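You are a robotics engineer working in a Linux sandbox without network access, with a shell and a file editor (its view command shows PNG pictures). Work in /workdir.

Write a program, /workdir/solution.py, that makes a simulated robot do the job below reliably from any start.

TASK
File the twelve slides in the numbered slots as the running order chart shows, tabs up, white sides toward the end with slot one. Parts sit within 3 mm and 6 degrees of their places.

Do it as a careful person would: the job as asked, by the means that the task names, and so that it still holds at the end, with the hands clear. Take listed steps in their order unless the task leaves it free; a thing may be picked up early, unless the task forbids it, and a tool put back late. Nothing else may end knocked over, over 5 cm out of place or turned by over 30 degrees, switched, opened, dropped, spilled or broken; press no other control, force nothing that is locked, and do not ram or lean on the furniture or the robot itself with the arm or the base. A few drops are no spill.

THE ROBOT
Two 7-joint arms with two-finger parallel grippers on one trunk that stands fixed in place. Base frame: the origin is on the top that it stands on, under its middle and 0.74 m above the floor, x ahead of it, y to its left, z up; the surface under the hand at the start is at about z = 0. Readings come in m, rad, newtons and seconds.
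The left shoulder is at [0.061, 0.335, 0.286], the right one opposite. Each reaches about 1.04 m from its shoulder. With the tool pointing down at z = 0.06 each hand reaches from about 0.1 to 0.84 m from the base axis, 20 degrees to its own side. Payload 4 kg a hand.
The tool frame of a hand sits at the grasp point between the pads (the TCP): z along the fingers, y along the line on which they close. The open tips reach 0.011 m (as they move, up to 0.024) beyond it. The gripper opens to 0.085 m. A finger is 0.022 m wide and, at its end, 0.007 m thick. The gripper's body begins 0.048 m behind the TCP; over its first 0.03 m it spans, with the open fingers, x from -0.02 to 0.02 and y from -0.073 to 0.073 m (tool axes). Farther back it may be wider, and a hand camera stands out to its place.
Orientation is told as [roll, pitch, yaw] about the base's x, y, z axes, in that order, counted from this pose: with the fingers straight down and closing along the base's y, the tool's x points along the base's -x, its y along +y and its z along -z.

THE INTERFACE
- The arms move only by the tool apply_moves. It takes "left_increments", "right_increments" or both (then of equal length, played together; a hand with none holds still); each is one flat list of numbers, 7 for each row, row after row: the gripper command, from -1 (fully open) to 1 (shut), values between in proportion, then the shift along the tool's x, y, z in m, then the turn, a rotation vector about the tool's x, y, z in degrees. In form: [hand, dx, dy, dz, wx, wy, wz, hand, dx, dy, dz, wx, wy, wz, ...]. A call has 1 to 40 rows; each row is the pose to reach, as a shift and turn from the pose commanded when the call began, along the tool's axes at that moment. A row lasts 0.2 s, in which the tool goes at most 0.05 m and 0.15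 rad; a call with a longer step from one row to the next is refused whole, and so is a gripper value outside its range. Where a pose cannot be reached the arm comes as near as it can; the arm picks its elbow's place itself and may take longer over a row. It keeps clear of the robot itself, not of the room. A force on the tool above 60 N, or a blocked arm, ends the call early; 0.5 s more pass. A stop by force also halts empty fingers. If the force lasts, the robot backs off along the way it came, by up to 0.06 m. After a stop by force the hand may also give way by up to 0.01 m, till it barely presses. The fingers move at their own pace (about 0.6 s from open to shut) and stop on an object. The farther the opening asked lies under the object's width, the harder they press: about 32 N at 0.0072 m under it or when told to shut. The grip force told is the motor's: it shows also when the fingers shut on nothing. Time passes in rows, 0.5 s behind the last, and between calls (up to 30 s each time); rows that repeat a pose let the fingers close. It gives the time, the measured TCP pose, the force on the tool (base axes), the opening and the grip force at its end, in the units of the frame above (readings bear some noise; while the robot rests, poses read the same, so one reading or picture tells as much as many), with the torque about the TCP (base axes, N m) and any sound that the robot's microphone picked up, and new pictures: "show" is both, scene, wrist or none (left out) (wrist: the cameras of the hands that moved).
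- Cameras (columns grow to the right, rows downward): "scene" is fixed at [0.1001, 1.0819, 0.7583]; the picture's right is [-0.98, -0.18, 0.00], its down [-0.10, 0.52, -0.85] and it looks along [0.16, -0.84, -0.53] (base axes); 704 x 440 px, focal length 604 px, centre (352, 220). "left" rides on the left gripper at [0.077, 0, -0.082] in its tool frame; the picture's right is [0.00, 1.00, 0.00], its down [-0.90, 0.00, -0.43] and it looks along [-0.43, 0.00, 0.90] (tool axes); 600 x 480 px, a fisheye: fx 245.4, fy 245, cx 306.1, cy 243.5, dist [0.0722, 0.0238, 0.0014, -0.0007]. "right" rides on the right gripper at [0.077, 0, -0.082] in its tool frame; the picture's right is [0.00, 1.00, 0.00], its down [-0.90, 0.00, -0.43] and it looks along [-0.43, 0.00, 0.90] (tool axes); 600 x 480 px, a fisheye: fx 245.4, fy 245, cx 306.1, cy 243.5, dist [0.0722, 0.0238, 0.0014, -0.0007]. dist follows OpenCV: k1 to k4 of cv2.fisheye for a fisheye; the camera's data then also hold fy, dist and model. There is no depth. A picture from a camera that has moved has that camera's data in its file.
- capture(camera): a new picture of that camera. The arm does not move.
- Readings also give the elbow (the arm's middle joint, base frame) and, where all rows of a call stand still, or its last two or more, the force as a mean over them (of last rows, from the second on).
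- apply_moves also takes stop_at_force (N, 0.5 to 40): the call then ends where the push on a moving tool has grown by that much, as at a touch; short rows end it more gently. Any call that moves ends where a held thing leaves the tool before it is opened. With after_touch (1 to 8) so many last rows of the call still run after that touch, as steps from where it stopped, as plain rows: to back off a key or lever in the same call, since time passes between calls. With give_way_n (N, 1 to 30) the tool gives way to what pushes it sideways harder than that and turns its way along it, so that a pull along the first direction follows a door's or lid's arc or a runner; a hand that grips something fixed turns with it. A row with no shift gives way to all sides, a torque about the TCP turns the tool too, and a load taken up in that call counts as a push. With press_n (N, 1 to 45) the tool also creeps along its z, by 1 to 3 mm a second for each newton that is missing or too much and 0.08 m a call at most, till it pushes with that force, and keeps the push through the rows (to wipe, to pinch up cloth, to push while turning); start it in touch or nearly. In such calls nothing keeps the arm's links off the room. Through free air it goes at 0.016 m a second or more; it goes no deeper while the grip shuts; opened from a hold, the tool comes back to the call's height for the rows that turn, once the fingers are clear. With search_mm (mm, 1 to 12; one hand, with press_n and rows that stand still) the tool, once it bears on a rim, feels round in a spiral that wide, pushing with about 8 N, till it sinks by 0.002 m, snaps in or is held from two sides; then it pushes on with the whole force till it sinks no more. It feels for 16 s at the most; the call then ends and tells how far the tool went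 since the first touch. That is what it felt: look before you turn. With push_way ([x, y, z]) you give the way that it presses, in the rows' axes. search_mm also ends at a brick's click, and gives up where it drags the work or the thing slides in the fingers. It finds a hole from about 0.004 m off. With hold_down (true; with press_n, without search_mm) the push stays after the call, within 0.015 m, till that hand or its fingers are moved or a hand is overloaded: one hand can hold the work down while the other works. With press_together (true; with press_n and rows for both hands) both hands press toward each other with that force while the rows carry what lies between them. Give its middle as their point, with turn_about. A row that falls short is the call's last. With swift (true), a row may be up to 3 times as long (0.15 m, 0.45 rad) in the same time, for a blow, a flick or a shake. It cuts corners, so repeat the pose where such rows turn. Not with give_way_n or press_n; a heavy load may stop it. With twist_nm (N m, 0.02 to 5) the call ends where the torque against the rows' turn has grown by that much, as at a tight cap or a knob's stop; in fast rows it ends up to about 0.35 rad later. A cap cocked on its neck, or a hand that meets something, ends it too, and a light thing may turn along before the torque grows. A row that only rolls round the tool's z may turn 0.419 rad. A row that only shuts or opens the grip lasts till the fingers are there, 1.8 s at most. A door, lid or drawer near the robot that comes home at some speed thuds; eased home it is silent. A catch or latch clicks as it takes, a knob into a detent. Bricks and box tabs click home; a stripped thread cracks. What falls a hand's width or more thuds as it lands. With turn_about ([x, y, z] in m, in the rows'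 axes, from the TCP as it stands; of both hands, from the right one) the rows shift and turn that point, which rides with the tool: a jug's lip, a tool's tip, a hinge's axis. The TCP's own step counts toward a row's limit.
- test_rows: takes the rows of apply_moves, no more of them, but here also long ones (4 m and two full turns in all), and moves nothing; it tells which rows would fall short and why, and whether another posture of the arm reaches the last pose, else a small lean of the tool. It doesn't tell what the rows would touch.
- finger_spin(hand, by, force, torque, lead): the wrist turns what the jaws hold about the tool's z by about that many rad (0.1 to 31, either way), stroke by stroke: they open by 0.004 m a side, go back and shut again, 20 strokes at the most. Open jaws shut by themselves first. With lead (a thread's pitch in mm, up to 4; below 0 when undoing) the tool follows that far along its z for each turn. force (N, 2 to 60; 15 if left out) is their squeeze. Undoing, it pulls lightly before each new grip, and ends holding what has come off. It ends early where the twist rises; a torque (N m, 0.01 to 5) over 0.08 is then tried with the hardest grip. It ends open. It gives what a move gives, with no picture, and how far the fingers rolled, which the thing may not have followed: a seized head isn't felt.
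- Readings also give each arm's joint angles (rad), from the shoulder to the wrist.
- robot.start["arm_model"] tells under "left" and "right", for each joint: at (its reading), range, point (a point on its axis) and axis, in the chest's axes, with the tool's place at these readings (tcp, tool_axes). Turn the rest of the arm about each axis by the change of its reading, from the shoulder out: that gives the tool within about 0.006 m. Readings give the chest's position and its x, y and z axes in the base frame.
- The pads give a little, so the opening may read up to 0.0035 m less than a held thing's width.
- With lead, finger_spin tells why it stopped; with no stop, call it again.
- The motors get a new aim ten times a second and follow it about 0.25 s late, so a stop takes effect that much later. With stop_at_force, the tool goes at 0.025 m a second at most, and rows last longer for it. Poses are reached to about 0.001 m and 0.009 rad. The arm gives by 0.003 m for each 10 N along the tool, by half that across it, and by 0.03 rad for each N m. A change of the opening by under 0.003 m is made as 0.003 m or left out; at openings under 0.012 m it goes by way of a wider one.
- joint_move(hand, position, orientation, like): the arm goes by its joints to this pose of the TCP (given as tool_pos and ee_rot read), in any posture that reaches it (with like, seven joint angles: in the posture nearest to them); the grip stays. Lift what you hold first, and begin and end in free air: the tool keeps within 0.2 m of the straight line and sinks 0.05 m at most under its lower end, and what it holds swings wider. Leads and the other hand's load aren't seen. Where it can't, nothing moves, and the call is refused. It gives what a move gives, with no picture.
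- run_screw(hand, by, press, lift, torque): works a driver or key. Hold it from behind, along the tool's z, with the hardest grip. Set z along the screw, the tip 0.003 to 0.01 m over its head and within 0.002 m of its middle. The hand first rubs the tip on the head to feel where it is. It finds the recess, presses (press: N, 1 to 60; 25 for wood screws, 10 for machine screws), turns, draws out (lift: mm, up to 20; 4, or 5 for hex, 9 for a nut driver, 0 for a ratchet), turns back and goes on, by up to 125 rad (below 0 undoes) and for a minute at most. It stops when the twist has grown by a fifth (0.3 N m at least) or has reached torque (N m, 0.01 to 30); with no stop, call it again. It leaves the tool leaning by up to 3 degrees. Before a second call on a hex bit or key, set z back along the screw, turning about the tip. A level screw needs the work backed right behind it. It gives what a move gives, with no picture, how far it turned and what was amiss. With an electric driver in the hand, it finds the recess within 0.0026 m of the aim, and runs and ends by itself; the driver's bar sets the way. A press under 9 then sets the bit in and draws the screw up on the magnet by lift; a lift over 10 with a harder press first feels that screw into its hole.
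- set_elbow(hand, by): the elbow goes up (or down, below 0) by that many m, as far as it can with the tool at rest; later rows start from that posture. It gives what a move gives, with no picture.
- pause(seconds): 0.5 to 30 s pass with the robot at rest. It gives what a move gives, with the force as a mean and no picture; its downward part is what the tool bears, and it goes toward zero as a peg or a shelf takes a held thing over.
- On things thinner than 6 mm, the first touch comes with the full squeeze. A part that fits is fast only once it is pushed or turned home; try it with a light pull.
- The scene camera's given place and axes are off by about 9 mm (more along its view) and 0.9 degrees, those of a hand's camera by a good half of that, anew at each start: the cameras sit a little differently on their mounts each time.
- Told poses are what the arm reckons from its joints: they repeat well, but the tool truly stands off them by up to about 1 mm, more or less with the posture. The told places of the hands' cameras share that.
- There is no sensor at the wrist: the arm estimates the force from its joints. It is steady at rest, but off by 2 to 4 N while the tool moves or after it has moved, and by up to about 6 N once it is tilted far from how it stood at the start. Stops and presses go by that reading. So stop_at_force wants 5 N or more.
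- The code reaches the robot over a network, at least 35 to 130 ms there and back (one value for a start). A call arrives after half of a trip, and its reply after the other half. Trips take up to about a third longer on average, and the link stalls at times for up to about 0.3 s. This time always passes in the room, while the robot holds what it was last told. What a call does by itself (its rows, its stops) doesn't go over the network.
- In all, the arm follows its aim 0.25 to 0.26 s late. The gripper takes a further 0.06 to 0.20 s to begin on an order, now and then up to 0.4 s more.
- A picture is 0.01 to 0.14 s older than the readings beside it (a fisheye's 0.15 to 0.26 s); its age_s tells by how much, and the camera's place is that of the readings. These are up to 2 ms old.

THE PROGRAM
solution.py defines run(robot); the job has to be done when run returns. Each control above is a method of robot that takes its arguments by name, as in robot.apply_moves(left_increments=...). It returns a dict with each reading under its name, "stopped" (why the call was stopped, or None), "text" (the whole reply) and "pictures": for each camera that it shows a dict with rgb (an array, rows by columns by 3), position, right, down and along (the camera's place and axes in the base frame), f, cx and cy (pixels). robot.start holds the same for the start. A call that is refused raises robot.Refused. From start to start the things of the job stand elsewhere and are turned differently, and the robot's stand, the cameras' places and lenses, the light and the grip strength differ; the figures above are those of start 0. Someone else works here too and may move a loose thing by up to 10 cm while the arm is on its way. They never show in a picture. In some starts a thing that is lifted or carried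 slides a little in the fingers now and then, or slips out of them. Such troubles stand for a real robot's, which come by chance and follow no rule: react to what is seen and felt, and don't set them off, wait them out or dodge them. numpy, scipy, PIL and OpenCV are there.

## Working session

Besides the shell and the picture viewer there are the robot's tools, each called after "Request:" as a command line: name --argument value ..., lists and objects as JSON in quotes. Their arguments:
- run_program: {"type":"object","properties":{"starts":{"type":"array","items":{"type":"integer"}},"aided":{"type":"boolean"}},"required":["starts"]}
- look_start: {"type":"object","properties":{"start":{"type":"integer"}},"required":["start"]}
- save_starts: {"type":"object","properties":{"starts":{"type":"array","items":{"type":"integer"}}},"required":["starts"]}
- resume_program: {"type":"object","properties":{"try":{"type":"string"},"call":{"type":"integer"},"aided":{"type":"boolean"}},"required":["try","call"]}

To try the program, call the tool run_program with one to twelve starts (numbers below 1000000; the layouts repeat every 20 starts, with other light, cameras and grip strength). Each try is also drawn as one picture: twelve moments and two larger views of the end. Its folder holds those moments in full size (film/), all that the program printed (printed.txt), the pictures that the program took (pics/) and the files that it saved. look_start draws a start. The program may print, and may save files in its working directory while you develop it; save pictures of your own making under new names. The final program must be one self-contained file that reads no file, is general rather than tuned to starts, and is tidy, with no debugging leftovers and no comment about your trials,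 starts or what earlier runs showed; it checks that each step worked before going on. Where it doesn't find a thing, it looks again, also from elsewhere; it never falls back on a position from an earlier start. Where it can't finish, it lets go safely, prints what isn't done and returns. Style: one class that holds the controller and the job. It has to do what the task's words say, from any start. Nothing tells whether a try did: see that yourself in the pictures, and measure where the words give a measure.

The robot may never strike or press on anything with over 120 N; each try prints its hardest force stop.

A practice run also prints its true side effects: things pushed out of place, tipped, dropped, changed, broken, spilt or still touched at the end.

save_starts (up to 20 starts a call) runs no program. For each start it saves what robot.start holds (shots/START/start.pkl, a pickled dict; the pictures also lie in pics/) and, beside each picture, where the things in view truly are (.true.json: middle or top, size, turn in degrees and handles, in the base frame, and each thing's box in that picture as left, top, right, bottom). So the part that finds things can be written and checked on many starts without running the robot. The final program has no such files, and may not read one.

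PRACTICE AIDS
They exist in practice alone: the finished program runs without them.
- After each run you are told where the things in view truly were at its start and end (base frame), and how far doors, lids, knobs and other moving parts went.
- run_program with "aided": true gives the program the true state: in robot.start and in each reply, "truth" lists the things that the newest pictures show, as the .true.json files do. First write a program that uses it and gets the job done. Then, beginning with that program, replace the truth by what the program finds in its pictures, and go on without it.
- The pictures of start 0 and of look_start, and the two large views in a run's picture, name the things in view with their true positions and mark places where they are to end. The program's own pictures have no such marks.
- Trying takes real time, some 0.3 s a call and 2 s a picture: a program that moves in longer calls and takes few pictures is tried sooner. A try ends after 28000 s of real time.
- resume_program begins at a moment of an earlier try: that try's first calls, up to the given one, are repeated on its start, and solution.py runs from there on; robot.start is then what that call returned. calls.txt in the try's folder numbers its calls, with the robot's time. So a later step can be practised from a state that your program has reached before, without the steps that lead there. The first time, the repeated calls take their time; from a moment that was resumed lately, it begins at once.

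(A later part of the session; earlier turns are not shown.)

```bash
cd /workdir; ls; ls dev dev/cache; wc -l dev/p*.py solution.py; cat dev/mk.sh
```

```text
dev
pics
runs
shots
solution.py
start0
tab.py
dev:
ba.pkl
ba.py
ba2.py
base.py
bm.py
bm0.py
bv.py
c1.py
c2.py
c3.py
c4.py
cache
cf1.py
cf2.py
core.py
cv.py
devsol.py
e1.py
e2.py
e3.py
e4.py
ed.py
ep.py
ev.sh
f1.py
f2.py
f3.py
fc.py
ft.py
ft2.py
ft3.py
g1.py
geo.py
h1.py
h2.py
h3.py
h4.py
hm.py
hv.py
i1.py
i2.py
lay.py
ln.py
ln2.py
m1.py
mc.py
mk.sh
mkviews.py
mont.py
ng.py
ok.py
old
p1_geo.py
p2_ctl.py
p3_job.py
pv.py
r1.py
r2.py
replay.py
rp.py
sc.py
sc2.py
sc3.py
show.py
st.py
sv.py
t1.py
t2.py
t3.py
t4.py
t5.py
tail.py
tx.py
x_drop.py
x_probe.py
x_skip.py
zz.py

dev/cache:
bm.pkl
ep_014_start0.pkl
ep_014_start1.pkl
ep_015_start1.pkl
ep_015_start2.pkl
ep_015_start5.pkl
ep_015_start8.pkl
ep_016_start41.pkl
ep_016_start45.pkl
ep_017_start54.pkl
ep_017_start55.pkl
ft.pkl
ft2.pkl
ng_014_start0.pkl
ng_014_start1.pkl
ng_015_start1.pkl
ng_015_start2.pkl
ng_015_start5.pkl
ng_015_start8.pkl
ng_016_start41.pkl
ng_016_start45.pkl
tp_014_start1_2.pkl
tp_015_start5_5.pkl
tp_016_start41_0.pkl
tp_017_start54_9.pkl
tp_017_start55_0.pkl
   772 dev/p1_geo.py
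   413 dev/p2_ctl.py
   501 dev/p3_job.py
     8 dev/pv.py
  1774 solution.py
  3468 total
#!/bin/bash
cd /workdir/dev; cat p1_geo.py p2_ctl.py p3_job.py > core.py
if [ "$1" = final ]; then cp core.py ../solution.py; else cat core.py tail.py $1 > ../solution.py; fi
cat core.py tail.py > devsol.py; python3 -m py_compile ../solution.py; rm -rf ../__pycache__
```

```bash
cd /workdir/dev; cat p1_geo.py
```

```text
"""File twelve slides in the numbered slots in the order that the chart shows.

The hand cameras find the racks, the file and the chart by fitting edge models, and
calibrate their own mounts on the racks. Each slide is taken by its side edges, near one
border of the pads, so that the fingers stay clear of the slide filed before it.

Frames: a slide's white side faces its -x and its tab is at +z. The file's x runs from slot
one to the last slot, a rack's from its low step to its high step, and the chart's away
from the reader. All three have their origin on the table.
"""
from functools import cache
from itertools import product
from types import SimpleNamespace as Record

import cv2
import numpy as np
from scipy.optimize import linear_sum_assignment
from scipy.spatial.transform import Rotation

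X, Y, Z = np.eye(3)
inv = np.linalg.inv
norm = np.linalg.norm
rad = np.radians


# ---------------------------------------------------------------- geometry

def shift(x=0.0, y=0.0, z=0.0):
    pose = np.eye(4)
    pose[:3, 3] = x, y, z
    return pose


def turn(axis, angle):
    return nudge(np.r_[0.0, 0.0, 0.0, axis * angle])


def nudge(step):
    """The pose given by a shift and a rotation vector."""
    pose = shift(*step[:3])
    pose[:3, :3] = cv2.Rodrigues(np.array(step[3:], float))[0]
    return pose


def step_between(start, end):
    """The shift and rotation vector from start to end, in the axes of start."""
    change = inv(start) @ end
    return np.r_[change[:3, 3], Rotation.from_matrix(change[:3, :3]).as_rotvec()]


def apply(pose, points):
    return np.asarray(points) @ pose[:3, :3].T + pose[:3, 3]


def wrap(angle):
    return (angle + np.pi) % (2 * np.pi) - np.pi


def heading(pose):
    return np.arctan2(pose[1, 0], pose[0, 0])


def on_table(pose):
    return shift(pose[0, 3], pose[1, 3]) @ turn(Z, heading(pose))


def grid(xs, ys, zs):
    return np.array(list(product(*map(np.atleast_1d, (xs, ys, zs)))), float)


def box(low, high):
    """A box as its pose and half sizes."""
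    low, high = np.array(low), np.array(high)
    return shift(*(low + high) / 2), abs(high - low) / 2


def carried(pose, boxes):
    return [(pose @ centre, half) for centre, half in boxes]


def hidden(eye, points, boxes):
    """Which of the points lie behind one of the boxes."""
    result = np.zeros(len(points), bool)
    for pose, half in boxes:
        start = (eye - pose[:3, 3]) @ pose[:3, :3]
        ray = (points - eye) @ pose[:3, :3] + 1e-12
        a, b = (-half - start) / ray, (half - start) / ray
        enter, leave = np.minimum(a, b).max(1), np.maximum(a, b).min(1)
        result |= (enter < leave) & (enter < 0.997) & (enter > 0)
    return result


def clearance(points, boxes):
    """The distance from each point to the nearest of the boxes; below zero inside one."""
    beyond = np.array([abs((points - pose[:3, 3]) @ pose[:3, :3]) - half for pose, half in boxes])
    return (norm(np.maximum(beyond, 0), axis=-1) + np.minimum(beyond.max(-1), 0)).min(0)


def minimise(residuals, slack, scale):
    """Robust Gauss-Newton fit of parameters that are expected within slack of zero."""
    x = np.zeros(len(slack))
    for _ in range(4):
        r = residuals(x * slack)
        jacobian = np.array([residuals((x + 1e-3 * d) * slack) - r for d in np.eye(len(x))]).T / 1e-3
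        weighted = jacobian.T / (1 + (r / scale) ** 2) / PIXEL_NOISE ** 2
        x -= np.linalg.solve(weighted @ jacobian + np.eye(len(x)), weighted @ r + x)
    return x * slack


# ---------------------------------------------------------------- the hand

HANDS = ("left", "right")
POINT_DOWN = turn(Y, np.pi)
FULL_OPENING = 0.085
PAD_WIDTH = 0.022
TIP = 0.021                     # how far the fingertips reach past the TCP around a slide
APPROACH_OPENING = 0.063
RELEASE_OPENING = 0.060
HOLD_OPENING = 0.040
TOUCH_FORCE = 6.0
GRIP_REACH = 0.0195             # how far down a slide's edges the fingertips go
HOVER = 0.06                    # a slide lifted so far out of the file clears the others
TRAVEL_HEIGHT = 0.17
WRIST_RANGE = (0.255, 0.722)    # the distances from the shoulder that the wrist can keep
MAX_SWIVEL = rad(160)           # the tool's turn from the middle of the last joint's range
PIXEL_NOISE = 0.6

# Spheres (x, y, z, radius) in the tool frame: knuckles, palm, cameras and wrist.
HAND_SPHERES = np.array([
    [0, 0.042, -0.035, 0.018], [0, -0.042, -0.035, 0.018],
    [0, 0.050, -0.070, 0.022], [0, -0.050, -0.070, 0.022],
    [0, 0, -0.090, 0.042], [0, 0, -0.150, 0.045], [0.083, 0, -0.092, 0.022],
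    [0.060, 0.025, -0.160, 0.030], [0.060, -0.025, -0.160, 0.030],
    [0, 0, -0.220, 0.048], [0, 0, -0.310, 0.060]])
FINGERTIPS = grid([-PAD_WIDTH / 2, PAD_WIDTH / 2], [-0.025, 0.025], TIP)
FINGER_SPHERES = np.array([[0, 0.036, 0.008, 0.014], [0, -0.036, 0.008, 0.014]])
SLIDE_SPHERES = np.c_[grid(0, [-0.02, 0, 0.02], [-0.02, 0.02]), np.full(6, 0.007)]

TABLE = box([-2, -2, -1], [2, 2, 0])

# The camera mast between the two arms, in the base frame.
MAST = [box([-0.09, -0.042, 0], [0.045, 0.042, 0.07]), box([-0.10, -0.028, 0.06], [0.07, 0.028, 0.115]),
        (shift(0.035, 0, 0.095) @ turn(Y, rad(-38)) @ shift(z=0.3), np.array([0.02, 0.02, 0.3]))]


@cache
def finger_points(width):
    """The room that the fingers take, shut on a thing of this width or a little open round it."""
    across = width / 2 + np.array([0, 0.005, 0.013])
    return grid(np.linspace(-0.011, 0.011, 8), np.r_[across, -across], TIP - np.linspace(0, 0.03, 9))


def gripper_boxes(opening):
    """What the gripper hides from its camera, in the tool frame."""
    boxes = [box([-0.02, -0.05, -0.115], [0.02, 0.05, -0.049])]
    for side in (-1, 1):
        inner = side * opening / 2
        boxes.append(box([-0.012, inner - side * 0.001, -0.03], [0.012, inner + side * 0.012, 0.022]))
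        boxes.append(box([-0.016, inner + side * 0.002, -0.04], [0.016, inner + side * 0.040, -0.021]))
        boxes.append(box([-0.021, side * min(opening / 2 - 0.008, 0.018), -0.07], [0.021, inner + side * 0.045, -0.033]))
    return boxes


# ---------------------------------------------------------------- the things

# What an edge looks like: the colour weights by which its inside exceeds its outside.
BRIGHTER = np.array([0.3, 0.4, 0.3])
WHITER = np.array([0.0, 0.3, 0.7])
BLUER = np.array([-1.0, 0.0, 1.0])
DIFFERENT = np.zeros(3)
WHITE, SLATE = 0, 1             # the cues of the coarse search


def edge(a, b, inward, look, count, group, slopes=(-9, 9)):
    """Points on an edge, one to a row.

    The edge counts only where the line of sight leans to its inward side by a slope in
    the given range: the wall under an edge changes its looks. A fit has to match every group.
    """
    a, b = np.array(a, float), np.array(b, float)
    points = a + np.linspace(0.06, 0.94, count)[:, None] * (b - a)
    rest = np.r_[(b - a) / norm(b - a), inward, look, slopes, group]
    return np.c_[points, np.tile(rest, (count, 1))]


def edge_table(rows):
    table = np.vstack(rows)
    return Record(point=table[:, :3], along=table[:, 3:6], inward=table[:, 6:9], look=table[:, 9:12],
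                  slopes=table[:, 12:14], group=table[:, 14])


def marks(points, cue, weight):
    """Places where the coarse search expects a cue, or with a negative weight its absence."""
    return [(*point, cue, weight / len(points)) for point in points]


def ring(x0, x1, y0, y1, heights):
    return np.vstack([grid([x0, x1], np.linspace(y0, y1, 6)[1:-1], heights),
                      grid(np.linspace(x0, x1, 6)[1:-1], [y0, y1], heights)])


SLIDE_HALF = 0.025
SLIDE_FACE = 0.0015
SLIDE_DIAGONAL = 0.068
SLIDE_BOX = box([-0.003, -0.0265, -0.025], [0.003, 0.0265, 0.0265])
SLIDE_OUTLINE = ring(-0.025, 0.025, -0.025, 0.025, 0)[:, ::-1]
SLIDE_CORE = grid(0, np.linspace(-0.013, 0.013, 4), np.linspace(-0.013, 0.013, 4))
SLIDE_CORNERS = grid([-SLIDE_FACE, SLIDE_FACE], [-0.024, 0.024], [-0.024, 0.024])
RIM = 0.038
PITCH = 0.009
WINDOW = grid(0, np.linspace(-0.45, 0.45, 15), np.linspace(-0.29, 0.29, 10))    # in picture widths
PATCH, PATCH_STEP = grid(np.arange(-9, 10), np.arange(-9, 10), 0)[:, :2], 0.0036
FRAME_TONES = {True: (0.8, 1.0, 1.4), False: (0.2, 0.35, 0.6)}     # of the white and the dark side, by the light
FACE = grid(0, np.linspace(-0.0225, 0.0225, 17), np.linspace(-0.0225, 0.0225, 17))


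def file_model():
    end, side, inner_end, ledge = 0.0797, 0.0301, 0.0721, 0.0348
    label_end, label_in, label_out = 0.07785, -0.0306, -0.0507
    rows = [edge([-label_end, label_out, ledge], [label_end, label_out, ledge], Y, BRIGHTER, 40, 0),
            edge([-label_end, label_in, ledge], [label_end, label_in, ledge], -Y, BRIGHTER, 30, 0, (-0.08, 9)),
            edge([-end, -side, RIM], [end, -side, RIM], Y, -BRIGHTER, 30, 0, (0.2, 9)),
            edge([-end, side, RIM], [end, side, RIM], -Y, BLUER, 40, 1, (0, 9)),
            edge([-end, side, RIM], [end, side, RIM], -Y, WHITER, 40, 1, (-9, -0.12))]
    for s in (-1, 1):
        rows += [edge([s * label_end, label_out, ledge], [s * label_end, label_in - 0.002, ledge],
                      -s * X, BRIGHTER, 14, 2),
                 edge([s * end, -side, RIM], [s * end, side, RIM], -s * X, BLUER, 18, 2, (0, 9)),
                 edge([s * inner_end, -0.019, RIM], [s * inner_end, 0.019, RIM], s * X, WHITER, 12, 2, (-9, -0.12))]
    along = np.linspace(-0.07, 0.07, 8)
    return Record(
        name="file", edges=edge_table(rows), size=0.1, depth=0.032, headroom=0.016, play=rad(3),
        marks=marks(grid(along, [-0.045, -0.036], RIM), WHITE, 1.0)
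        + marks(grid(along, [-0.012, 0, 0.012, 0.027], RIM), SLATE, 1.0)
        + marks(grid(along, [-0.012, 0.012], RIM), WHITE, -0.5)
        + marks(ring(-0.092, 0.092, -0.064, 0.042, [0, RIM]), WHITE, -1.0)
        + marks(ring(-0.092, 0.092, -0.064, 0.042, [0, RIM]), SLATE, -1.0),
        solids=[box([-0.0795, -0.03, 0], [0.0795, 0.03, 0.0055]),
                box([-0.0775, -0.0502, 0], [0.0775, -0.03, ledge - 0.0005])]
        + [box([-0.0795, s * 0.0195, 0], [0.0795, s * 0.03, RIM - 0.0003]) for s in (-1, 1)]
        + [box([s * 0.0725, -0.03, 0], [s * 0.0795, 0.03, RIM - 0.0003]) for s in (-1, 1)],
        bulk=[box([-0.08, -0.052, 0], [0.08, 0.03, 0.056])],
        slots=[shift((k - 7.5) * PITCH, 0, 0.031) for k in range(16)])


def rack_model():
    end, side, low, high = 0.12, 0.04995, 0.016, 0.04
    rows = [edge([0, -end, high], [0, end, high], X, WHITER, 30, 3, (-9, -0.2))]
    for slopes in ((0, 9), (-9, -0.2)):
        rows += [edge([-side, -end, low], [-side, end, low], X, WHITER, 40, 0, slopes),
                 edge([side, -end, high], [side, end, high], -X, WHITER, 40, 0, slopes)]
        for s in (-1, 1):
            rows += [edge([-side, s * end, low], [-0.005, s * end, low], -s * Y, WHITER, 12, 1, slopes),
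                     edge([0, s * end, high], [side, s * end, high], -s * Y, WHITER, 12, 2, slopes)]
    along = np.linspace(-0.11, 0.11, 9)
    return Record(
        name="rack", edges=edge_table(rows), size=0.13, depth=0.01, headroom=0.036, play=rad(9),
        marks=marks(grid([-0.043, -0.018], along, low), WHITE, 1.0)
        + marks(grid([0.008, 0.02, 0.043], along, high), WHITE, 1.0)
        + marks(ring(-0.062, 0.062, -0.132, 0.132, [0, high]), WHITE, -2.0),
        solids=[box([0.0005, -0.1195, 0], [0.0495, 0.1195, high - 0.0005]),
                box([-0.0495, -0.1195, 0], [0.0005, 0.1195, low - 0.0005])],
        bulk=[box([-0.05, -0.12, 0], [0, 0.12, low]), box([0, -0.12, 0], [0.05, 0.12, high]),
              box([-0.036, -0.108, 0], [-0.028, 0.108, 0.056]), box([0.028, -0.108, 0], [0.036, 0.108, 0.08])],
        slots=[shift(x, y, z) for x, z in ((-0.032, 0.031), (0.032, 0.055)) for y in (-0.082, 0, 0.082)])


# The chart's board, with z up its slope, and the middles of its pictures in reading order.
BOARD = shift(z=0.003) @ turn(Y, rad(30))
CELLS = [np.array([0, 0.1398 - 0.1014 * column, 0.2218 - 0.0816 * row]) for row in range(3) for column in range(4)]


def chart_model():
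    def line(a, b, inward, look, count, group):
        return edge(apply(BOARD, a), apply(BOARD, b), apply(BOARD, inward), look, count, group)

    rows = [line([0, -0.21, 0], [0, 0.21, 0], Z, WHITER, 30, 0)]
    rows += [line([0, s * 0.2114, 0], [0, s * 0.2114, 0.3], -s * Y, WHITER, 20, 0) for s in (-1, 1)]
    for cell in CELLS:
        rows += [line(cell + [0, s * 0.0311, -0.02], cell + [0, s * 0.0311, 0.02], -s * Y, -BRIGHTER, 4, 1)
                 for s in (-1, 1)]
        rows += [line(cell + [0, -0.03, z], cell + [0, 0.03, z], inward, -BRIGHTER, 4, 2)
                 for z, inward in ((-0.0207, Z), (0.0434, -Z))]
    across = np.linspace(-0.19, 0.19, 9)
    paper = np.vstack([grid(0, across, 0.03), grid(0, [-0.197, -0.085, 0.018, 0.12, 0.2], [0.03, 0.113, 0.196])])
    pictures = np.vstack([grid(0, [cell[1] - 0.018, cell[1] + 0.018], cell[2] - 0.008) for cell in CELLS[4:]])
    outside = np.vstack([grid(0, [-0.225, 0.225], [0.03, 0.05, 0.113]), grid(0, across, -0.015)])
    return Record(
        name="chart", edges=edge_table(rows), size=0.22, slots=[],
        marks=marks(apply(BOARD, paper), WHITE, 2.0) + marks(apply(BOARD, pictures), WHITE, -1.0)
        + marks(apply(BOARD, outside), WHITE, -1.0),
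        solids=carried(BOARD, [box([0.002, -0.21, 0], [0.006, 0.21, 0.3])]),
        bulk=carried(BOARD, [box([0, -0.212, 0], [0.12, 0.212, 0.305])]))


def slide_model(white):
    """The edges of a slide as seen from above on its white or its dark side."""
    x = -SLIDE_FACE if white else SLIDE_FACE
    ink = -BRIGHTER if white else DIFFERENT
    top, foot, tab_side, tab_foot, window_foot = 0.0255, -0.0241, 0.0208, 0.0161, -0.0128
    side, window_side, window_top = (0.0249, 0.0185, 0.0121) if white else (0.0247, 0.0178, 0.0116)
    rows = [edge([-x, -0.019, top], [-x, 0.019, top], x * X / SLIDE_FACE, DIFFERENT, 14, 0),
            edge([x, -0.019, tab_foot], [x, 0.019, tab_foot], Z, ink, 14, 0),
            edge([x, -0.017, window_top], [x, 0.017, window_top], -Z, ink, 12, 0),
            edge([x, -0.017, window_foot], [x, 0.017, window_foot], Z, ink, 12, 1),
            edge([x, -0.021, foot], [x, 0.021, foot], Z, DIFFERENT, 14, 1)]
    for s in (-1, 1):
        rows += [edge([x, s * side, -0.022], [x, s * side, 0.021], -s * Y, DIFFERENT, 16, 2),
                 edge([x, s * tab_side, tab_foot], [x, s * tab_side, top], -s * Y, ink, 5, 2),
                 edge([x, s * window_side, -0.011], [x, s * window_side, 0.011], -s * Y, ink, 10, 2)]
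    return Record(name="slide", edges=edge_table(rows), solids=[], slots=[])


FILE, RACK, CHART = file_model(), rack_model(), chart_model()
SLIDE = {white: slide_model(white) for white in (True, False)}


def grasp_on_slide(white_side, lean, reach):
    """The tool's pose in a slide's frame; a positive lean takes the wrist to the white side.

    The fingertips end `reach` under the slide's top. The pads overhang the white face only
    a little, to spare the slide filed before it.
    """
< truncated lines 324-493 >
...  return np.median(sample(view.image, project(view, points)), axis=0)


def tone_image(view):
    """The colours of a view against that of the wooden table."""
    return np.log((np.maximum(view.image, 0) + 8) / (table_colour(view) + 8))


def shows_table(view, points):
    tone = sample(np.float32(tone_image(view)), project(view, points))
    return in_sight(view, points, []) & (np.ptp(tone, axis=1) < 0.3) & (tone.mean(1) > -0.7)


def cue_image(view):
    """How white, and how slate grey, each pixel is."""
    tone = tone_image(view)
    cool = np.clip((tone[..., 2] - tone[..., 0] - 0.15) / 0.25, 0, 1)
    light = np.clip((tone.min(2) + 0.35) / 0.3, 0, 1)
    return np.dstack([cool * light, cool * (1 - light)]).astype(np.float32)


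def coarse_poses(views, model, area, boxes, count):
    """The likeliest poses of a thing on the table within area (x0, x1, y0, y1), best first."""
    cell, border = 0.004, int((model.size + 0.06) / 0.004)
    xs = area[0] + cell * np.arange(-border, (area[1] - area[0]) / cell + border)
    ys = area[2] + cell * np.arange(-border, (area[3] - area[2]) / cell + border)
    plan = np.stack(np.meshgrid(xs, ys, indexing="ij"), -1).reshape(-1, 2)
    cues = [cue_image(view) for view in views]
    maps = {}
    for height in {round(mark[2], 3) for mark in model.marks}:
        points = np.c_[plan, np.full(len(plan), height)]
        total, weight = 0, 1e-3
        for view, cue in zip(views, cues):
            sight = view.camera[:3, 3] - points
            trust = in_sight(view, points, boxes) * (sight[:, 2] / norm(sight, axis=1)) ** 4
            total, weight = total + trust[:, None] * sample(cue, project(view, points)), weight + trust
        maps[height] = (total / weight[:, None]).reshape(len(xs), len(ys), 2).transpose(2, 0, 1).astype(np.float32)
    yaws = rad(np.arange(-180, 180, 4))
    rows, columns = len(xs) - 2 * border, len(ys) - 2 * border
    scores = np.zeros((len(yaws), rows, columns), np.float32)
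    for score, yaw in zip(scores, yaws):
        cos, sin = np.cos(yaw), np.sin(yaw)
        for x, y, z, cue, weight in model.marks:
            i, j = border + round((cos * x - sin * y) / cell), border + round((sin * x + cos * y) / cell)
            score += weight * maps[round(z, 3)][cue, i:i + rows, j:j + columns]
    poses = []
    for _ in range(count):
        k, i, j = np.unravel_index(scores.argmax(), scores.shape)
        poses.append(shift(xs[i + border], ys[j + border]) @ turn(Z, yaws[k]))
        scores[abs(wrap(yaws - yaws[k])) < rad(40), max(i - 12, 0):i + 13, max(j - 12, 0):j + 13] = -9
    return poses


def appearance(view, boxes, pose, tab, window, paper):
    """What a view shows of a picture, given by points in the pose's frame; None if it is hidden.

    The colours are measured against the points of white paper, which are in the base frame.
    """
    tab, window = apply(pose, tab), apply(pose, window)
    paper = paper[in_sight(view, paper, boxes)]
    if len(paper) < 4 or not in_sight(view, np.vstack([tab, window]), boxes).all():
        return None
    white = np.percentile(sample(view.image, project(view, paper)), 75, axis=0)
    pixels = project(view, window)
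    return Record(tab=np.median(sample(view.image, project(view, tab)), axis=0) / white,
                  picture=sample(view.image, pixels) / white, white=white,
                  size=np.linalg.svd(pixels - pixels.mean(0), compute_uv=False)[1])


def cell_appearance(view, boxes, chart, cell):
    paper = apply(chart @ BOARD, cell + grid(0, [-0.034, 0.035, 0.05], [-0.02, 0.028, 0.04]))
    return appearance(view, boxes, chart @ BOARD @ shift(*cell),
                      grid(0, np.linspace(-0.028, 0.028, 12), [0.0277, 0.0415]), 0.0605 * WINDOW, paper)


def slide_appearance(view, boxes, pose, paper):
    """A slide's appearance, with the side that shows and the brightness of its frame."""
    side = np.sign(apply(inv(pose), view.camera[:3, 3])[0])
    face = pose @ shift(side * SLIDE_FACE)
    seen = appearance(view, boxes, face, grid(0, np.linspace(-0.016, 0.016, 9), SLIDE_HALF), 0.0365 * WINDOW, paper)
    if seen:
        frame = sample(view.image, project(view, apply(face, grid(0, [-0.0217, 0.0217], [-0.006, 0, 0.006]))))
        seen.side, seen.frame = side, np.median(frame / seen.white)
    return seen


def blend(sights):
    """One appearance out of several, by how large each view showed the picture."""
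    weights = [seen.size ** 3 for seen in sights]
    return Record(tab=np.average([seen.tab for seen in sights], 0, weights),
                  picture=np.average([seen.picture for seen in sights], 0, weights))


def unlikeness(a, b):
    tone = np.log((np.maximum(a.tab, 0) + 0.12) / (np.maximum(b.tab, 0) + 0.12))
    first, second = a.picture - a.picture.mean(0), b.picture - b.picture.mean(0)
    likeness = (first * second).sum() / norm(first) / norm(second)
    return 2 * norm(tone - tone.mean()) + 0.5 * abs(tone.mean()) + 1 - likeness


def paint_face(cell):
    """A slide's face with z down and y across at a millimetre a pixel: its colours, and its frame's share."""
    face = np.tile(np.float32([0, 0, 0, 1]), (50, 50, 1))
    face[41:, 4:46] = *cell.tab, 0
    face[12:37, 7:43, :3] = cv2.resize(cell.picture.reshape(15, 10, 3).swapaxes(0, 1), (36, 25))
    face[12:37, 7:43, 3] = 0
    return cv2.GaussianBlur(face, (0, 0), 0.9)


def face_colours(face, places, tone):
    """The colours at places (y, z) on a face whose frame has the given tone."""
    values = sample(face, places * 1000 + 24.5)
    return values[..., :3] + tone * values[..., 3:]


def shows_white(view, pose):
    return bool(apply(inv(pose), view.camera[:3, 3])[0] < 0)


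def detail(colours, shading):
    """Colours on a face without their cast and their even shading; hue counts more than brightness."""
    colours = colours - colours.mean(1, keepdims=True)
    grey = colours.mean(2)
    return (colours - 0.5 * (grey + grey @ shading @ shading.T)[..., None]).reshape(len(colours), -1)


def correlation(seen, face, white, points):
    """How well each set of colours, seen at the points of a face, agrees with that face."""
    shading = np.linalg.qr(np.c_[np.ones(len(points)), points[:, 1:]])[0]
    expected = detail(np.array([face_colours(face, points[:, 1:], tone) for tone in FRAME_TONES[white]]), shading)
    expected /= norm(expected, axis=1, keepdims=True) + 1e-6
    noise, seen = 0.04 * (seen.mean((1, 2)) + 0.05), detail(seen, shading)
    return (seen @ expected.T).max(1) / np.sqrt((seen ** 2).sum(1) + seen.shape[1] * noise ** 2)


def resemblance(view, boxes, face, pose, steps=np.zeros((1, 6))):
    """How much a view looks like the slide at each step from the pose, and how large it shows it."""
    white = shows_white(view, pose)
    points = FACE + X * (-SLIDE_FACE if white else SLIDE_FACE)
    points = points[in_sight(view, apply(pose, points), boxes)]
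    if len(points) < 20:
        return np.zeros(len(steps)), 0.0
    moved = points @ Rotation.from_rotvec(steps[:, 3:]).as_matrix().swapaxes(1, 2) + steps[:, None, :3]
    seen = sample(view.image, project(view, apply(pose, moved))) / view.white
    sight = apply(inv(pose), view.camera[:3, 3])
    return correlation(seen, face, white, points), len(points) / len(FACE) * abs(sight[0]) / norm(sight)


def align_face(views, boxes, face, pose):
    """The nearby pose at which the views look most like the slide."""
    def scores(steps):
        results = [resemblance(view, boxes, face, pose, steps) for view in views]
        return sum(score * size for score, size in results)

    sight = apply(inv(pose), views[0].camera[:3, 3])
    steps = np.linspace(-0.14, 0.14, 41)[:, None] * np.r_[sight, 0, 0, 0]
    pose = pose @ nudge(steps[scores(steps).argmax()])
    random, spread = np.random.default_rng(0), np.diag([0.004, 0.002, 0.002, 0.1, 0.15, 0.15]) ** 2
    for _ in range(10):
        steps = random.multivariate_normal(np.zeros(6), spread, 100)
        best = steps[np.argsort(scores(steps))[-12:]]
        pose, spread = pose @ nudge(best.mean(0)), 0.5 * spread + 0.6 * np.cov(best.T)
    return pose


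def evidence(views, boxes, face, pose):
    """How surely the slide is at the pose, up to 2: its resemblance plus the share of its edges that show."""
    total, weight = 0.0, 0.08
    for view in views:
        scores, size = resemblance(view, boxes, face, pose)
        size *= (0.2 / norm(view.camera[:3, 3] - pose[:3, 3])) ** 2
        if size > 0:
            fit = fit_pose(view, SLIDE[shows_white(view, pose)], pose, lambda _: boxes, **AT_REST)
            total, weight = total + size * (scores[0] + fit.share), weight + size
    return total / weight


def ranked_guesses(views, boxes, face, poses):
    """The poses, as they are and as aligned to the views, best first; running into something counts against one."""
    guesses = []
    for pose in poses + [align_face(views, boxes, face, pose) for pose in poses]:
        overlap = max(-clearance(apply(pose, SLIDE_CORE), boxes + [TABLE]).min() - 0.001, 0)
        guesses.append(Record(pose=pose, evidence=evidence(views, boxes, face, pose) - overlap / 0.005))
    return sorted(guesses, key=lambda guess: -guess.evidence)


def face_patterns(face, white):
    """Patches that show a side of a slide in all attitudes, with their masks, smooth shadings and two axes."""
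    face = cv2.GaussianBlur(face, (0, 0), 1.2)
    x, y = PATCH.T
    patterns, masks, shadings, axes = [], [], [], []
    for slant, ways in ((0, 1), (37, 4), (53, 6), (65, 8)):
        for way, spin in product(np.arange(ways) * np.pi / ways, rad(np.arange(0, 360, 15))):
            attitude = turn(Z, way) @ turn(X, rad(slant)) @ turn(Z, spin - way) @ turn(Y, rad(-90 if white else 90))
            axes.append(attitude[:3, 1:3].T * [1, 1, 0])
            places = PATCH @ inv(axes[-1][:, :2]) * PATCH_STEP
            masks.append(abs(places).max(1) < 0.0235)
            shadings.append(np.linalg.qr((masks[-1] * [x ** 0, x, y, x * x, y * y, x * y]).T)[0])
            pattern = tinged(face_colours(face, places, FRAME_TONES[white][1])) * masks[-1][:, None]
            pattern -= shadings[-1] @ shadings[-1].T @ pattern.mean(1, keepdims=True)
            patterns.append(pattern.ravel() / norm(pattern))
    return np.float32(patterns), np.float32(masks), np.float32(np.hstack(shadings)), np.array(axes)


def tinged(colours):
    """Colours with their brightness toned down against their hue."""
    return colours - 0.65 * colours.mean(-1, keepdims=True)


def rough_frames(view, face, white, points, count):
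    """The points at which a view looks most like a side of the slide, each with its y and z axes as seen."""
    patterns, masks, shadings, axes = face_patterns(face, white)
    sights, pixels = apply(inv(view.camera), points), project(view, points)
    scales = PATCH_STEP * view.focal[0] * 2 / (norm(sights, axis=1) + sights[:, 2])     # pixels to a step
    levels, areas = np.round(np.log(scales) / 0.12), 3 * masks.sum(1)
    scores = np.zeros((len(points), len(patterns)), np.float32)
    for level in np.unique(levels):
        part, scale = levels == level, np.exp(0.12 * level)
        image = cv2.GaussianBlur(np.float32(tinged(view.image / view.white)), (0, 0), 0.35 * scale)
        patches = sample(image, pixels[part, None] + scale * PATCH)
        smooth = ((patches.sum(2) @ shadings).reshape(len(patches), len(masks), -1) ** 2).sum(2) / 3
        spreads = (patches ** 2).sum(2) @ masks.T - smooth + 0.0004 * areas
        scores[part] = patches.reshape(len(patches), -1) @ patterns.T / np.sqrt(spreads) * areas / (areas + 25)
    best = np.argsort(-scores.max(1))[:count]
    aside = norm(sights[best, :2], axis=1, keepdims=True) + 1e-9
    toward = Rotation.from_rotvec(np.cross(Z, sights[best]) / aside * np.arctan2(aside, sights[best, 2:]))
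    axes = axes[scores[best].argmax(1)] @ (view.camera[:3, :3] @ toward.as_matrix()).swapaxes(1, 2)
    return np.concatenate([points[best, None], axes], axis=1)


def settle_frames(view, face, white, frames):
    """Shift and warp the frames until the view best shows the slide's face in each; also tell how well it does."""
    image = cv2.GaussianBlur(np.float32(view.image / view.white), (0, 0), 1.0)
    face = cv2.GaussianBlur(face, (0, 0), 1.2)
    places, terms = FACE[:, 1:], FACE + X
    _, tone, lighter = FRAME_TONES[white]
    shading = np.linalg.qr(terms)[0]
    slopes = [(face_colours(face, places + step, tone) - face_colours(face, places - step, tone)) / 0.002
              for step in 0.001 * np.eye(2)]
    model = [face_colours(face, places, tone), face_colours(face, places, lighter) - face_colours(face, places, tone)]
    solver = np.linalg.pinv(detail(np.array(model + [t[:, None] * slope for t in terms.T for slope in slopes]), shading))
    for _ in range(7):
        amounts = detail(sample(image, project(view, terms @ frames)), shading) @ solver
        warps = (amounts[:, 2:] / np.maximum(amounts[:, :1], 0.05)).reshape(-1, 3, 2)
        warps /= np.maximum(abs(warps / [[0.003], [0.15], [0.15]]).max((1, 2), keepdims=True), 1)
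        frames = frames - warps @ frames[:, 1:]
    return zip(correlation(sample(image, project(view, terms @ frames)), face, white, FACE), frames)


def frame_poses(view, frame):
    """The two poses of a slide that look like the frame from the camera, if it is not nearly edge on."""
    sight = frame[0] - view.camera[:3, 3]
    ray = sight / norm(sight)
    axes = frame[1:] - np.outer(frame[1:] @ ray, ray)
    directions, (long, short), _ = np.linalg.svd(axes)
    poses = []
    for sign in (1, -1) if short > 0.28 * long else ():
        y, z = axes / long + sign * np.sqrt(1 - (short / long) ** 2) * np.outer(directions[:, 1], ray)
        poses.append(shift(*view.camera[:3, 3] + sight / long))
        poses[-1][:3, :3] = np.array([np.cross(y, z), y, z]).T
    return poses


def coarse_faces(view, boxes, face, centre, radius, count):
    """Rough poses at which a view may show the slide, on or above the table round the centre; best first."""
    span = np.arange(-radius, radius, PATCH_STEP)
    points = grid(centre[0] + span, centre[1] + span, [0.005, 0.05])
    points = points[(norm(points[:, :2] - centre[:2], axis=1) < radius) & in_sight(view, points, boxes)]
    if len(points) == 0:
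        return []
    found = [hit for white in (True, False)
             for hit in settle_frames(view, face, white, rough_frames(view, face, white, points, 1000))]
    pairs, pixels = [], []
    for _, frame in sorted(found, key=lambda hit: -hit[0]):
        pair, pixel = frame_poses(view, frame), project(view, frame[0])
        if len(pairs) < 50 and pair and -0.025 < pair[0][2, 3] < 0.11 and all(norm(pixel - p) > 6 for p in pixels):
            pairs.append(sorted(pair, key=lambda pose: -resemblance(view, boxes, face, pose)[0][0]))
            pixels.append(pixel)
    pairs.sort(key=lambda pair: -evidence([view], boxes, face, pair[0]))
    return [pose for pair in pairs[:count] for pose in pair]
```

```bash
cd /workdir/dev; sed -n 318,496p p1_geo.py
```

```text
def grasp_on_slide(white_side, lean, reach):
    """The tool's pose in a slide's frame; a positive lean takes the wrist to the white side.

    The fingertips end `reach` under the slide's top. The pads overhang the white face only
    a little, to spare the slide filed before it.
    """
    depth = reach + PAD_WIDTH * min(np.sin(lean), 0)
    corner = shift(-0.0042 + FILE.headroom * max(np.tan(lean), 0), 0, SLIDE_HALF - depth)
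    return corner @ turn(Y, -lean) @ shift(PAD_WIDTH / 2, 0, TIP) @ turn(Z, 0 if white_side else np.pi) @ POINT_DOWN


def corner_grasp(lean, bite):
    """A leaning grasp for a slide that lies on something: the pads end `bite` past its far face."""
    side = np.sign(lean)
    corner = shift(side * (SLIDE_FACE + bite), 0, SLIDE_HALF - 0.013)
    return (corner @ turn(Y, -lean) @ shift(-side * PAD_WIDTH / 2, 0, TIP)
            @ turn(Z, 0 if side > 0 else np.pi) @ POINT_DOWN)


def lifting_grasp(eighth, along, lean, bite, spin):
    """A grasp across two edges, or at an odd eighth of a turn two corners, that ends `bite` past their line."""
    return (turn(X, eighth * np.pi / 4) @ shift(z=along) @ turn(Y, -lean) @ shift(z=TIP - bite)
            @ turn(Z, spin) @ POINT_DOWN)


def loose_grasps():
    """The grasps for a fallen slide; the upright ones can take it straight to a slot."""
    near_top = [(grasp_on_slide(side, rad(lean), GRIP_REACH), abs(lean) / 20)
                for side, lean in product((True, False), (0, 19, -19))]
    near_top += [(corner_grasp(rad(side * lean), bite), 1.0 + (bite == 0))
                 for side, lean, bite in product((1, -1), (28, 35, 44, 55, 70, 90, 110), (0.005, 0))]
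    grasps = [Record(pose=turn(X, quarter * np.pi / 2) @ pose, cost=cost, width=2 * SLIDE_HALF, upright=quarter == 0)
              for quarter, (pose, cost) in product(range(4), near_top)]
    leans = [(lean, 0.007) for lean in range(-90, 91, 30)] + [(-90, SLIDE_FACE), (90, SLIDE_FACE)]
    for eighth, (lean, bite), spin in product(range(8), leans, (0, np.pi)):
        corners = eighth % 2
        grasps += [Record(pose=lifting_grasp(eighth, along, rad(lean), bite, spin), upright=False,
                          cost=1.5 + 3 * corners, width=SLIDE_DIAGONAL if corners else 2 * SLIDE_HALF)
                   for along in ([0] if corners else [0, 0.011])]
    return grasps


LOOSE_GRASPS = loose_grasps()


# ---------------------------------------------------------------- pictures

# How far a fit searches (spans) and how far it is expected to stray (slack), in shift and turn.
LOOSE = dict(spans=(0.014, 0.014, 0.013, 0, 0, 0.06), slack=(0.01, 0.01, 0.008, 0.015, 0.015, 0.05))
CLOSE = dict(spans=(0.007, 0.007, 0, 0, 0, 0.05), slack=(0.01, 0.01, 0.0008, 0.004, 0.004, 0.05))
STILL = dict(spans=(0.0015, 0.0015, 0, 0, 0, 0.01), slack=(0.001, 0.001, 0.0008, 0.004, 0.004, 0.01))
IN_HAND = dict(spans=(0.001, 0, 0.002, 0, 0, 0), slack=(0.001, 0.0007, 0.003, 0.01, 0.015, 0.015))
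AT_REST = dict(spans=(0.001, 0.001, 0.001, 0, 0, 0), slack=(0.001, 0.001, 0.001, 0.02, 0.02, 0.02))


def project(view, points, camera=None):
    """The pixels at which a fisheye view shows the points."""
    camera = view.camera if camera is None else camera
    local = (points - camera[:3, 3]) @ camera[:3, :3]
    radius = np.hypot(local[..., 0], local[..., 1]) + 1e-12
    angle = np.minimum(np.arctan2(radius, local[..., 2]), 1.5)
    bent = angle * np.polyval(np.r_[view.distortion[::-1], 1], angle ** 2)
    return local[..., :2] * (bent / radius)[..., None] * view.focal + view.centre


def sample(image, pixels):
    """The image at the pixels, which may come in an array of any shape."""
    flat = pixels.reshape(-1, 2).astype(np.float32)
    block = np.resize(flat, (len(flat) // 1000 + 1, 1000, 2))
    values = cv2.remap(image, block, None, cv2.INTER_CUBIC, borderMode=cv2.BORDER_REPLICATE)
    return values.reshape(block.size // 2, -1)[:len(flat)].reshape(*pixels.shape[:-1], -1)


def in_sight(view, points, boxes):
    pixels = project(view, points)
    height, width = view.image.shape[:2]
    inside = (pixels > 5).all(1) & (pixels < [width - 6, height - 6]).all(1)
    inside &= norm(pixels - view.centre, axis=1) < 285
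    return inside & ~hidden(view.camera[:3, 3], points, view.boxes + boxes)


def edge_profiles(view, model, pose, boxes, reach):
    """For each edge point in sight, how much the picture looks like that edge along its normal."""
    edges = model.edges
    sight = apply(inv(pose), view.camera[:3, 3]) - edges.point
    slope = np.clip((sight * edges.inward).sum(1) / np.maximum(sight[:, 2], 1e-3), -8, 8)
    keep = (slope > edges.slopes[:, 0]) & (slope < edges.slopes[:, 1])
    keep &= in_sight(view, apply(pose, edges.point), boxes)
    if keep.sum() < 8:
        return None
    points, look = edges.point[keep], edges.look[keep]
    pixels = project(view, apply(pose, points))
    tangents = project(view, apply(pose, points + 1e-3 * edges.along[keep])) - pixels
    tangents /= norm(tangents, axis=1, keepdims=True)
    normals = tangents[:, ::-1] * [1, -1]
    inward = project(view, apply(pose, points + 1e-3 * edges.inward[keep])) - pixels
    normals *= np.sign((inward * normals).sum(1, keepdims=True))
    offsets = np.arange(-reach - 0.5, reach + 0.6, 0.5)
    line = pixels[:, None] + offsets[:, None] * normals[:, None]
    colours = np.mean([sample(view.image, line + t * tangents[:, None]) for t in (-1, 0, 1)], axis=0)
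    change = colours[:, 2:] - colours[:, :-2]
    response = np.where(look.any(1)[:, None], (change * look[:, None]).sum(2), norm(change, axis=2) / 1.6)
    floor = 2.0 + 0.012 * colours[:, 1:-1].mean(2)
    return Record(points=points, pixels=pixels, normals=normals, group=edges.group[keep],
                  crosswise=abs(edges.along[keep, 1]) > 0.5, offsets=offsets[1:-1], response=response,
                  strength=np.maximum(response, 0) / floor)


def edge_matches(profiles):
    """The nearest strong peak of each profile, to a fraction of a pixel."""
    r, offsets = profiles.response, profiles.offsets
    peak = (r[:, 1:-1] >= r[:, :-2]) & (r[:, 1:-1] >= r[:, 2:]) & (profiles.strength[:, 1:-1] > 1)
    merit = peak * np.sqrt(profiles.strength[:, 1:-1]) * np.exp(-(offsets[1:-1] / offsets[-1]) ** 2)
    found = merit.max(1) > 0
    rows, best = np.flatnonzero(found), merit.argmax(1)[found] + 1
    a, b, c = r[rows, best - 1], r[rows, best], r[rows, best + 1]
    offset = offsets[best] + 0.25 * (a - c) / np.minimum(a - 2 * b + c, -1e-6)
    normals = profiles.normals[found]
    return Record(found=found, offset=offset, points=profiles.points[found], normals=normals,
                  pixels=profiles.pixels[found] + offset[:, None] * normals)


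def misfit(view, matches, pose, camera=None):
    return ((project(view, apply(pose, matches.points), camera) - matches.pixels) * matches.normals).sum(1)


def search_pose(view, model, pose, boxes, spans):
    """The pose within the spans (of shift and turn) at which the most edges show."""
    probe = edge_profiles(view, model, pose, boxes, 1)
    if probe is None:
        return pose
    axes = np.flatnonzero(spans)
    sway = np.array([misfit(view, probe, pose @ nudge(np.eye(6)[k] * spans[k] * 0.01)) * 100 for k in axes])
    counts = np.clip(np.percentile(abs(sway), 85, axis=1) / 1.1, 1, 14 if len(axes) < 4 else 6).astype(int)
    trials = np.array(list(product(*[np.linspace(-1, 1, 2 * n + 1) for n in counts])))
    reach = int(min(abs(sway).sum(0).max(), 45)) + 2
    profiles = edge_profiles(view, model, pose, boxes, reach)
    grain = max(0.5, 0.8 * (np.percentile(abs(sway), 85, axis=1) / counts).max())
    merit = cv2.GaussianBlur(np.tanh(profiles.strength / 3), (0, 1), 2 * grain)
    index = np.clip(np.rint(2 * (trials @ sway + reach)).astype(int), 0, merit.shape[1] - 1)
    scores = merit[np.arange(len(merit)), index].mean(1) * (1 - 0.04 * (trials ** 2).sum(1))
    step = np.zeros(6)
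    step[axes] = trials[scores.argmax()] * np.array(spans)[axes]
    return pose @ nudge(step)


def fit_pose(view, model, pose, boxes, spans, slack):
    """Fit a model to a view; boxes(pose) lists what may hide the edges.

    The fit tells the matched share of all the edges, of the worst group (support), and of
    the worse of the two directions in which the edges run (pinned).
    """
    anchor = pose = search_pose(view, model, pose, boxes(pose), spans)
    for reach in (4, 2.5, 2, 2):
        profiles = edge_profiles(view, model, pose, boxes(pose), reach)
        matches = profiles and edge_matches(profiles)
        if profiles is None or len(matches.points) < 8:
            return Record(pose=pose, support=0.0, pinned=0.0, share=0.0, matches=None)
        step = minimise(lambda s: misfit(view, matches, anchor @ nudge(s)), np.array(slack), reach / 4)
        pose = anchor @ nudge(step)
    good = matches.found.copy()
    good[good] = abs(misfit(view, matches, pose)) < 0.8

    def worst(*parts):
        return min(good[part].sum() / max(part.sum(), 10) for part in parts)

    return Record(pose=pose, share=good.mean(), support=worst(*(profiles.group == g for g in range(3))),
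                  pinned=worst(profiles.crosswise, ~profiles.crosswise), matches=matches)


def table_colour(view):
    points = grid(np.linspace(0.1, 0.55, 30), np.linspace(-0.6, 0.6, 70), 0)
    points = points[in_sight(view, points, [])]
    if len(points) < 50:
        return np.median(view.image.reshape(-1, 3), axis=0)
    return np.median(sample(view.image, project(view, points)), axis=0)


def tone_image(view):
```

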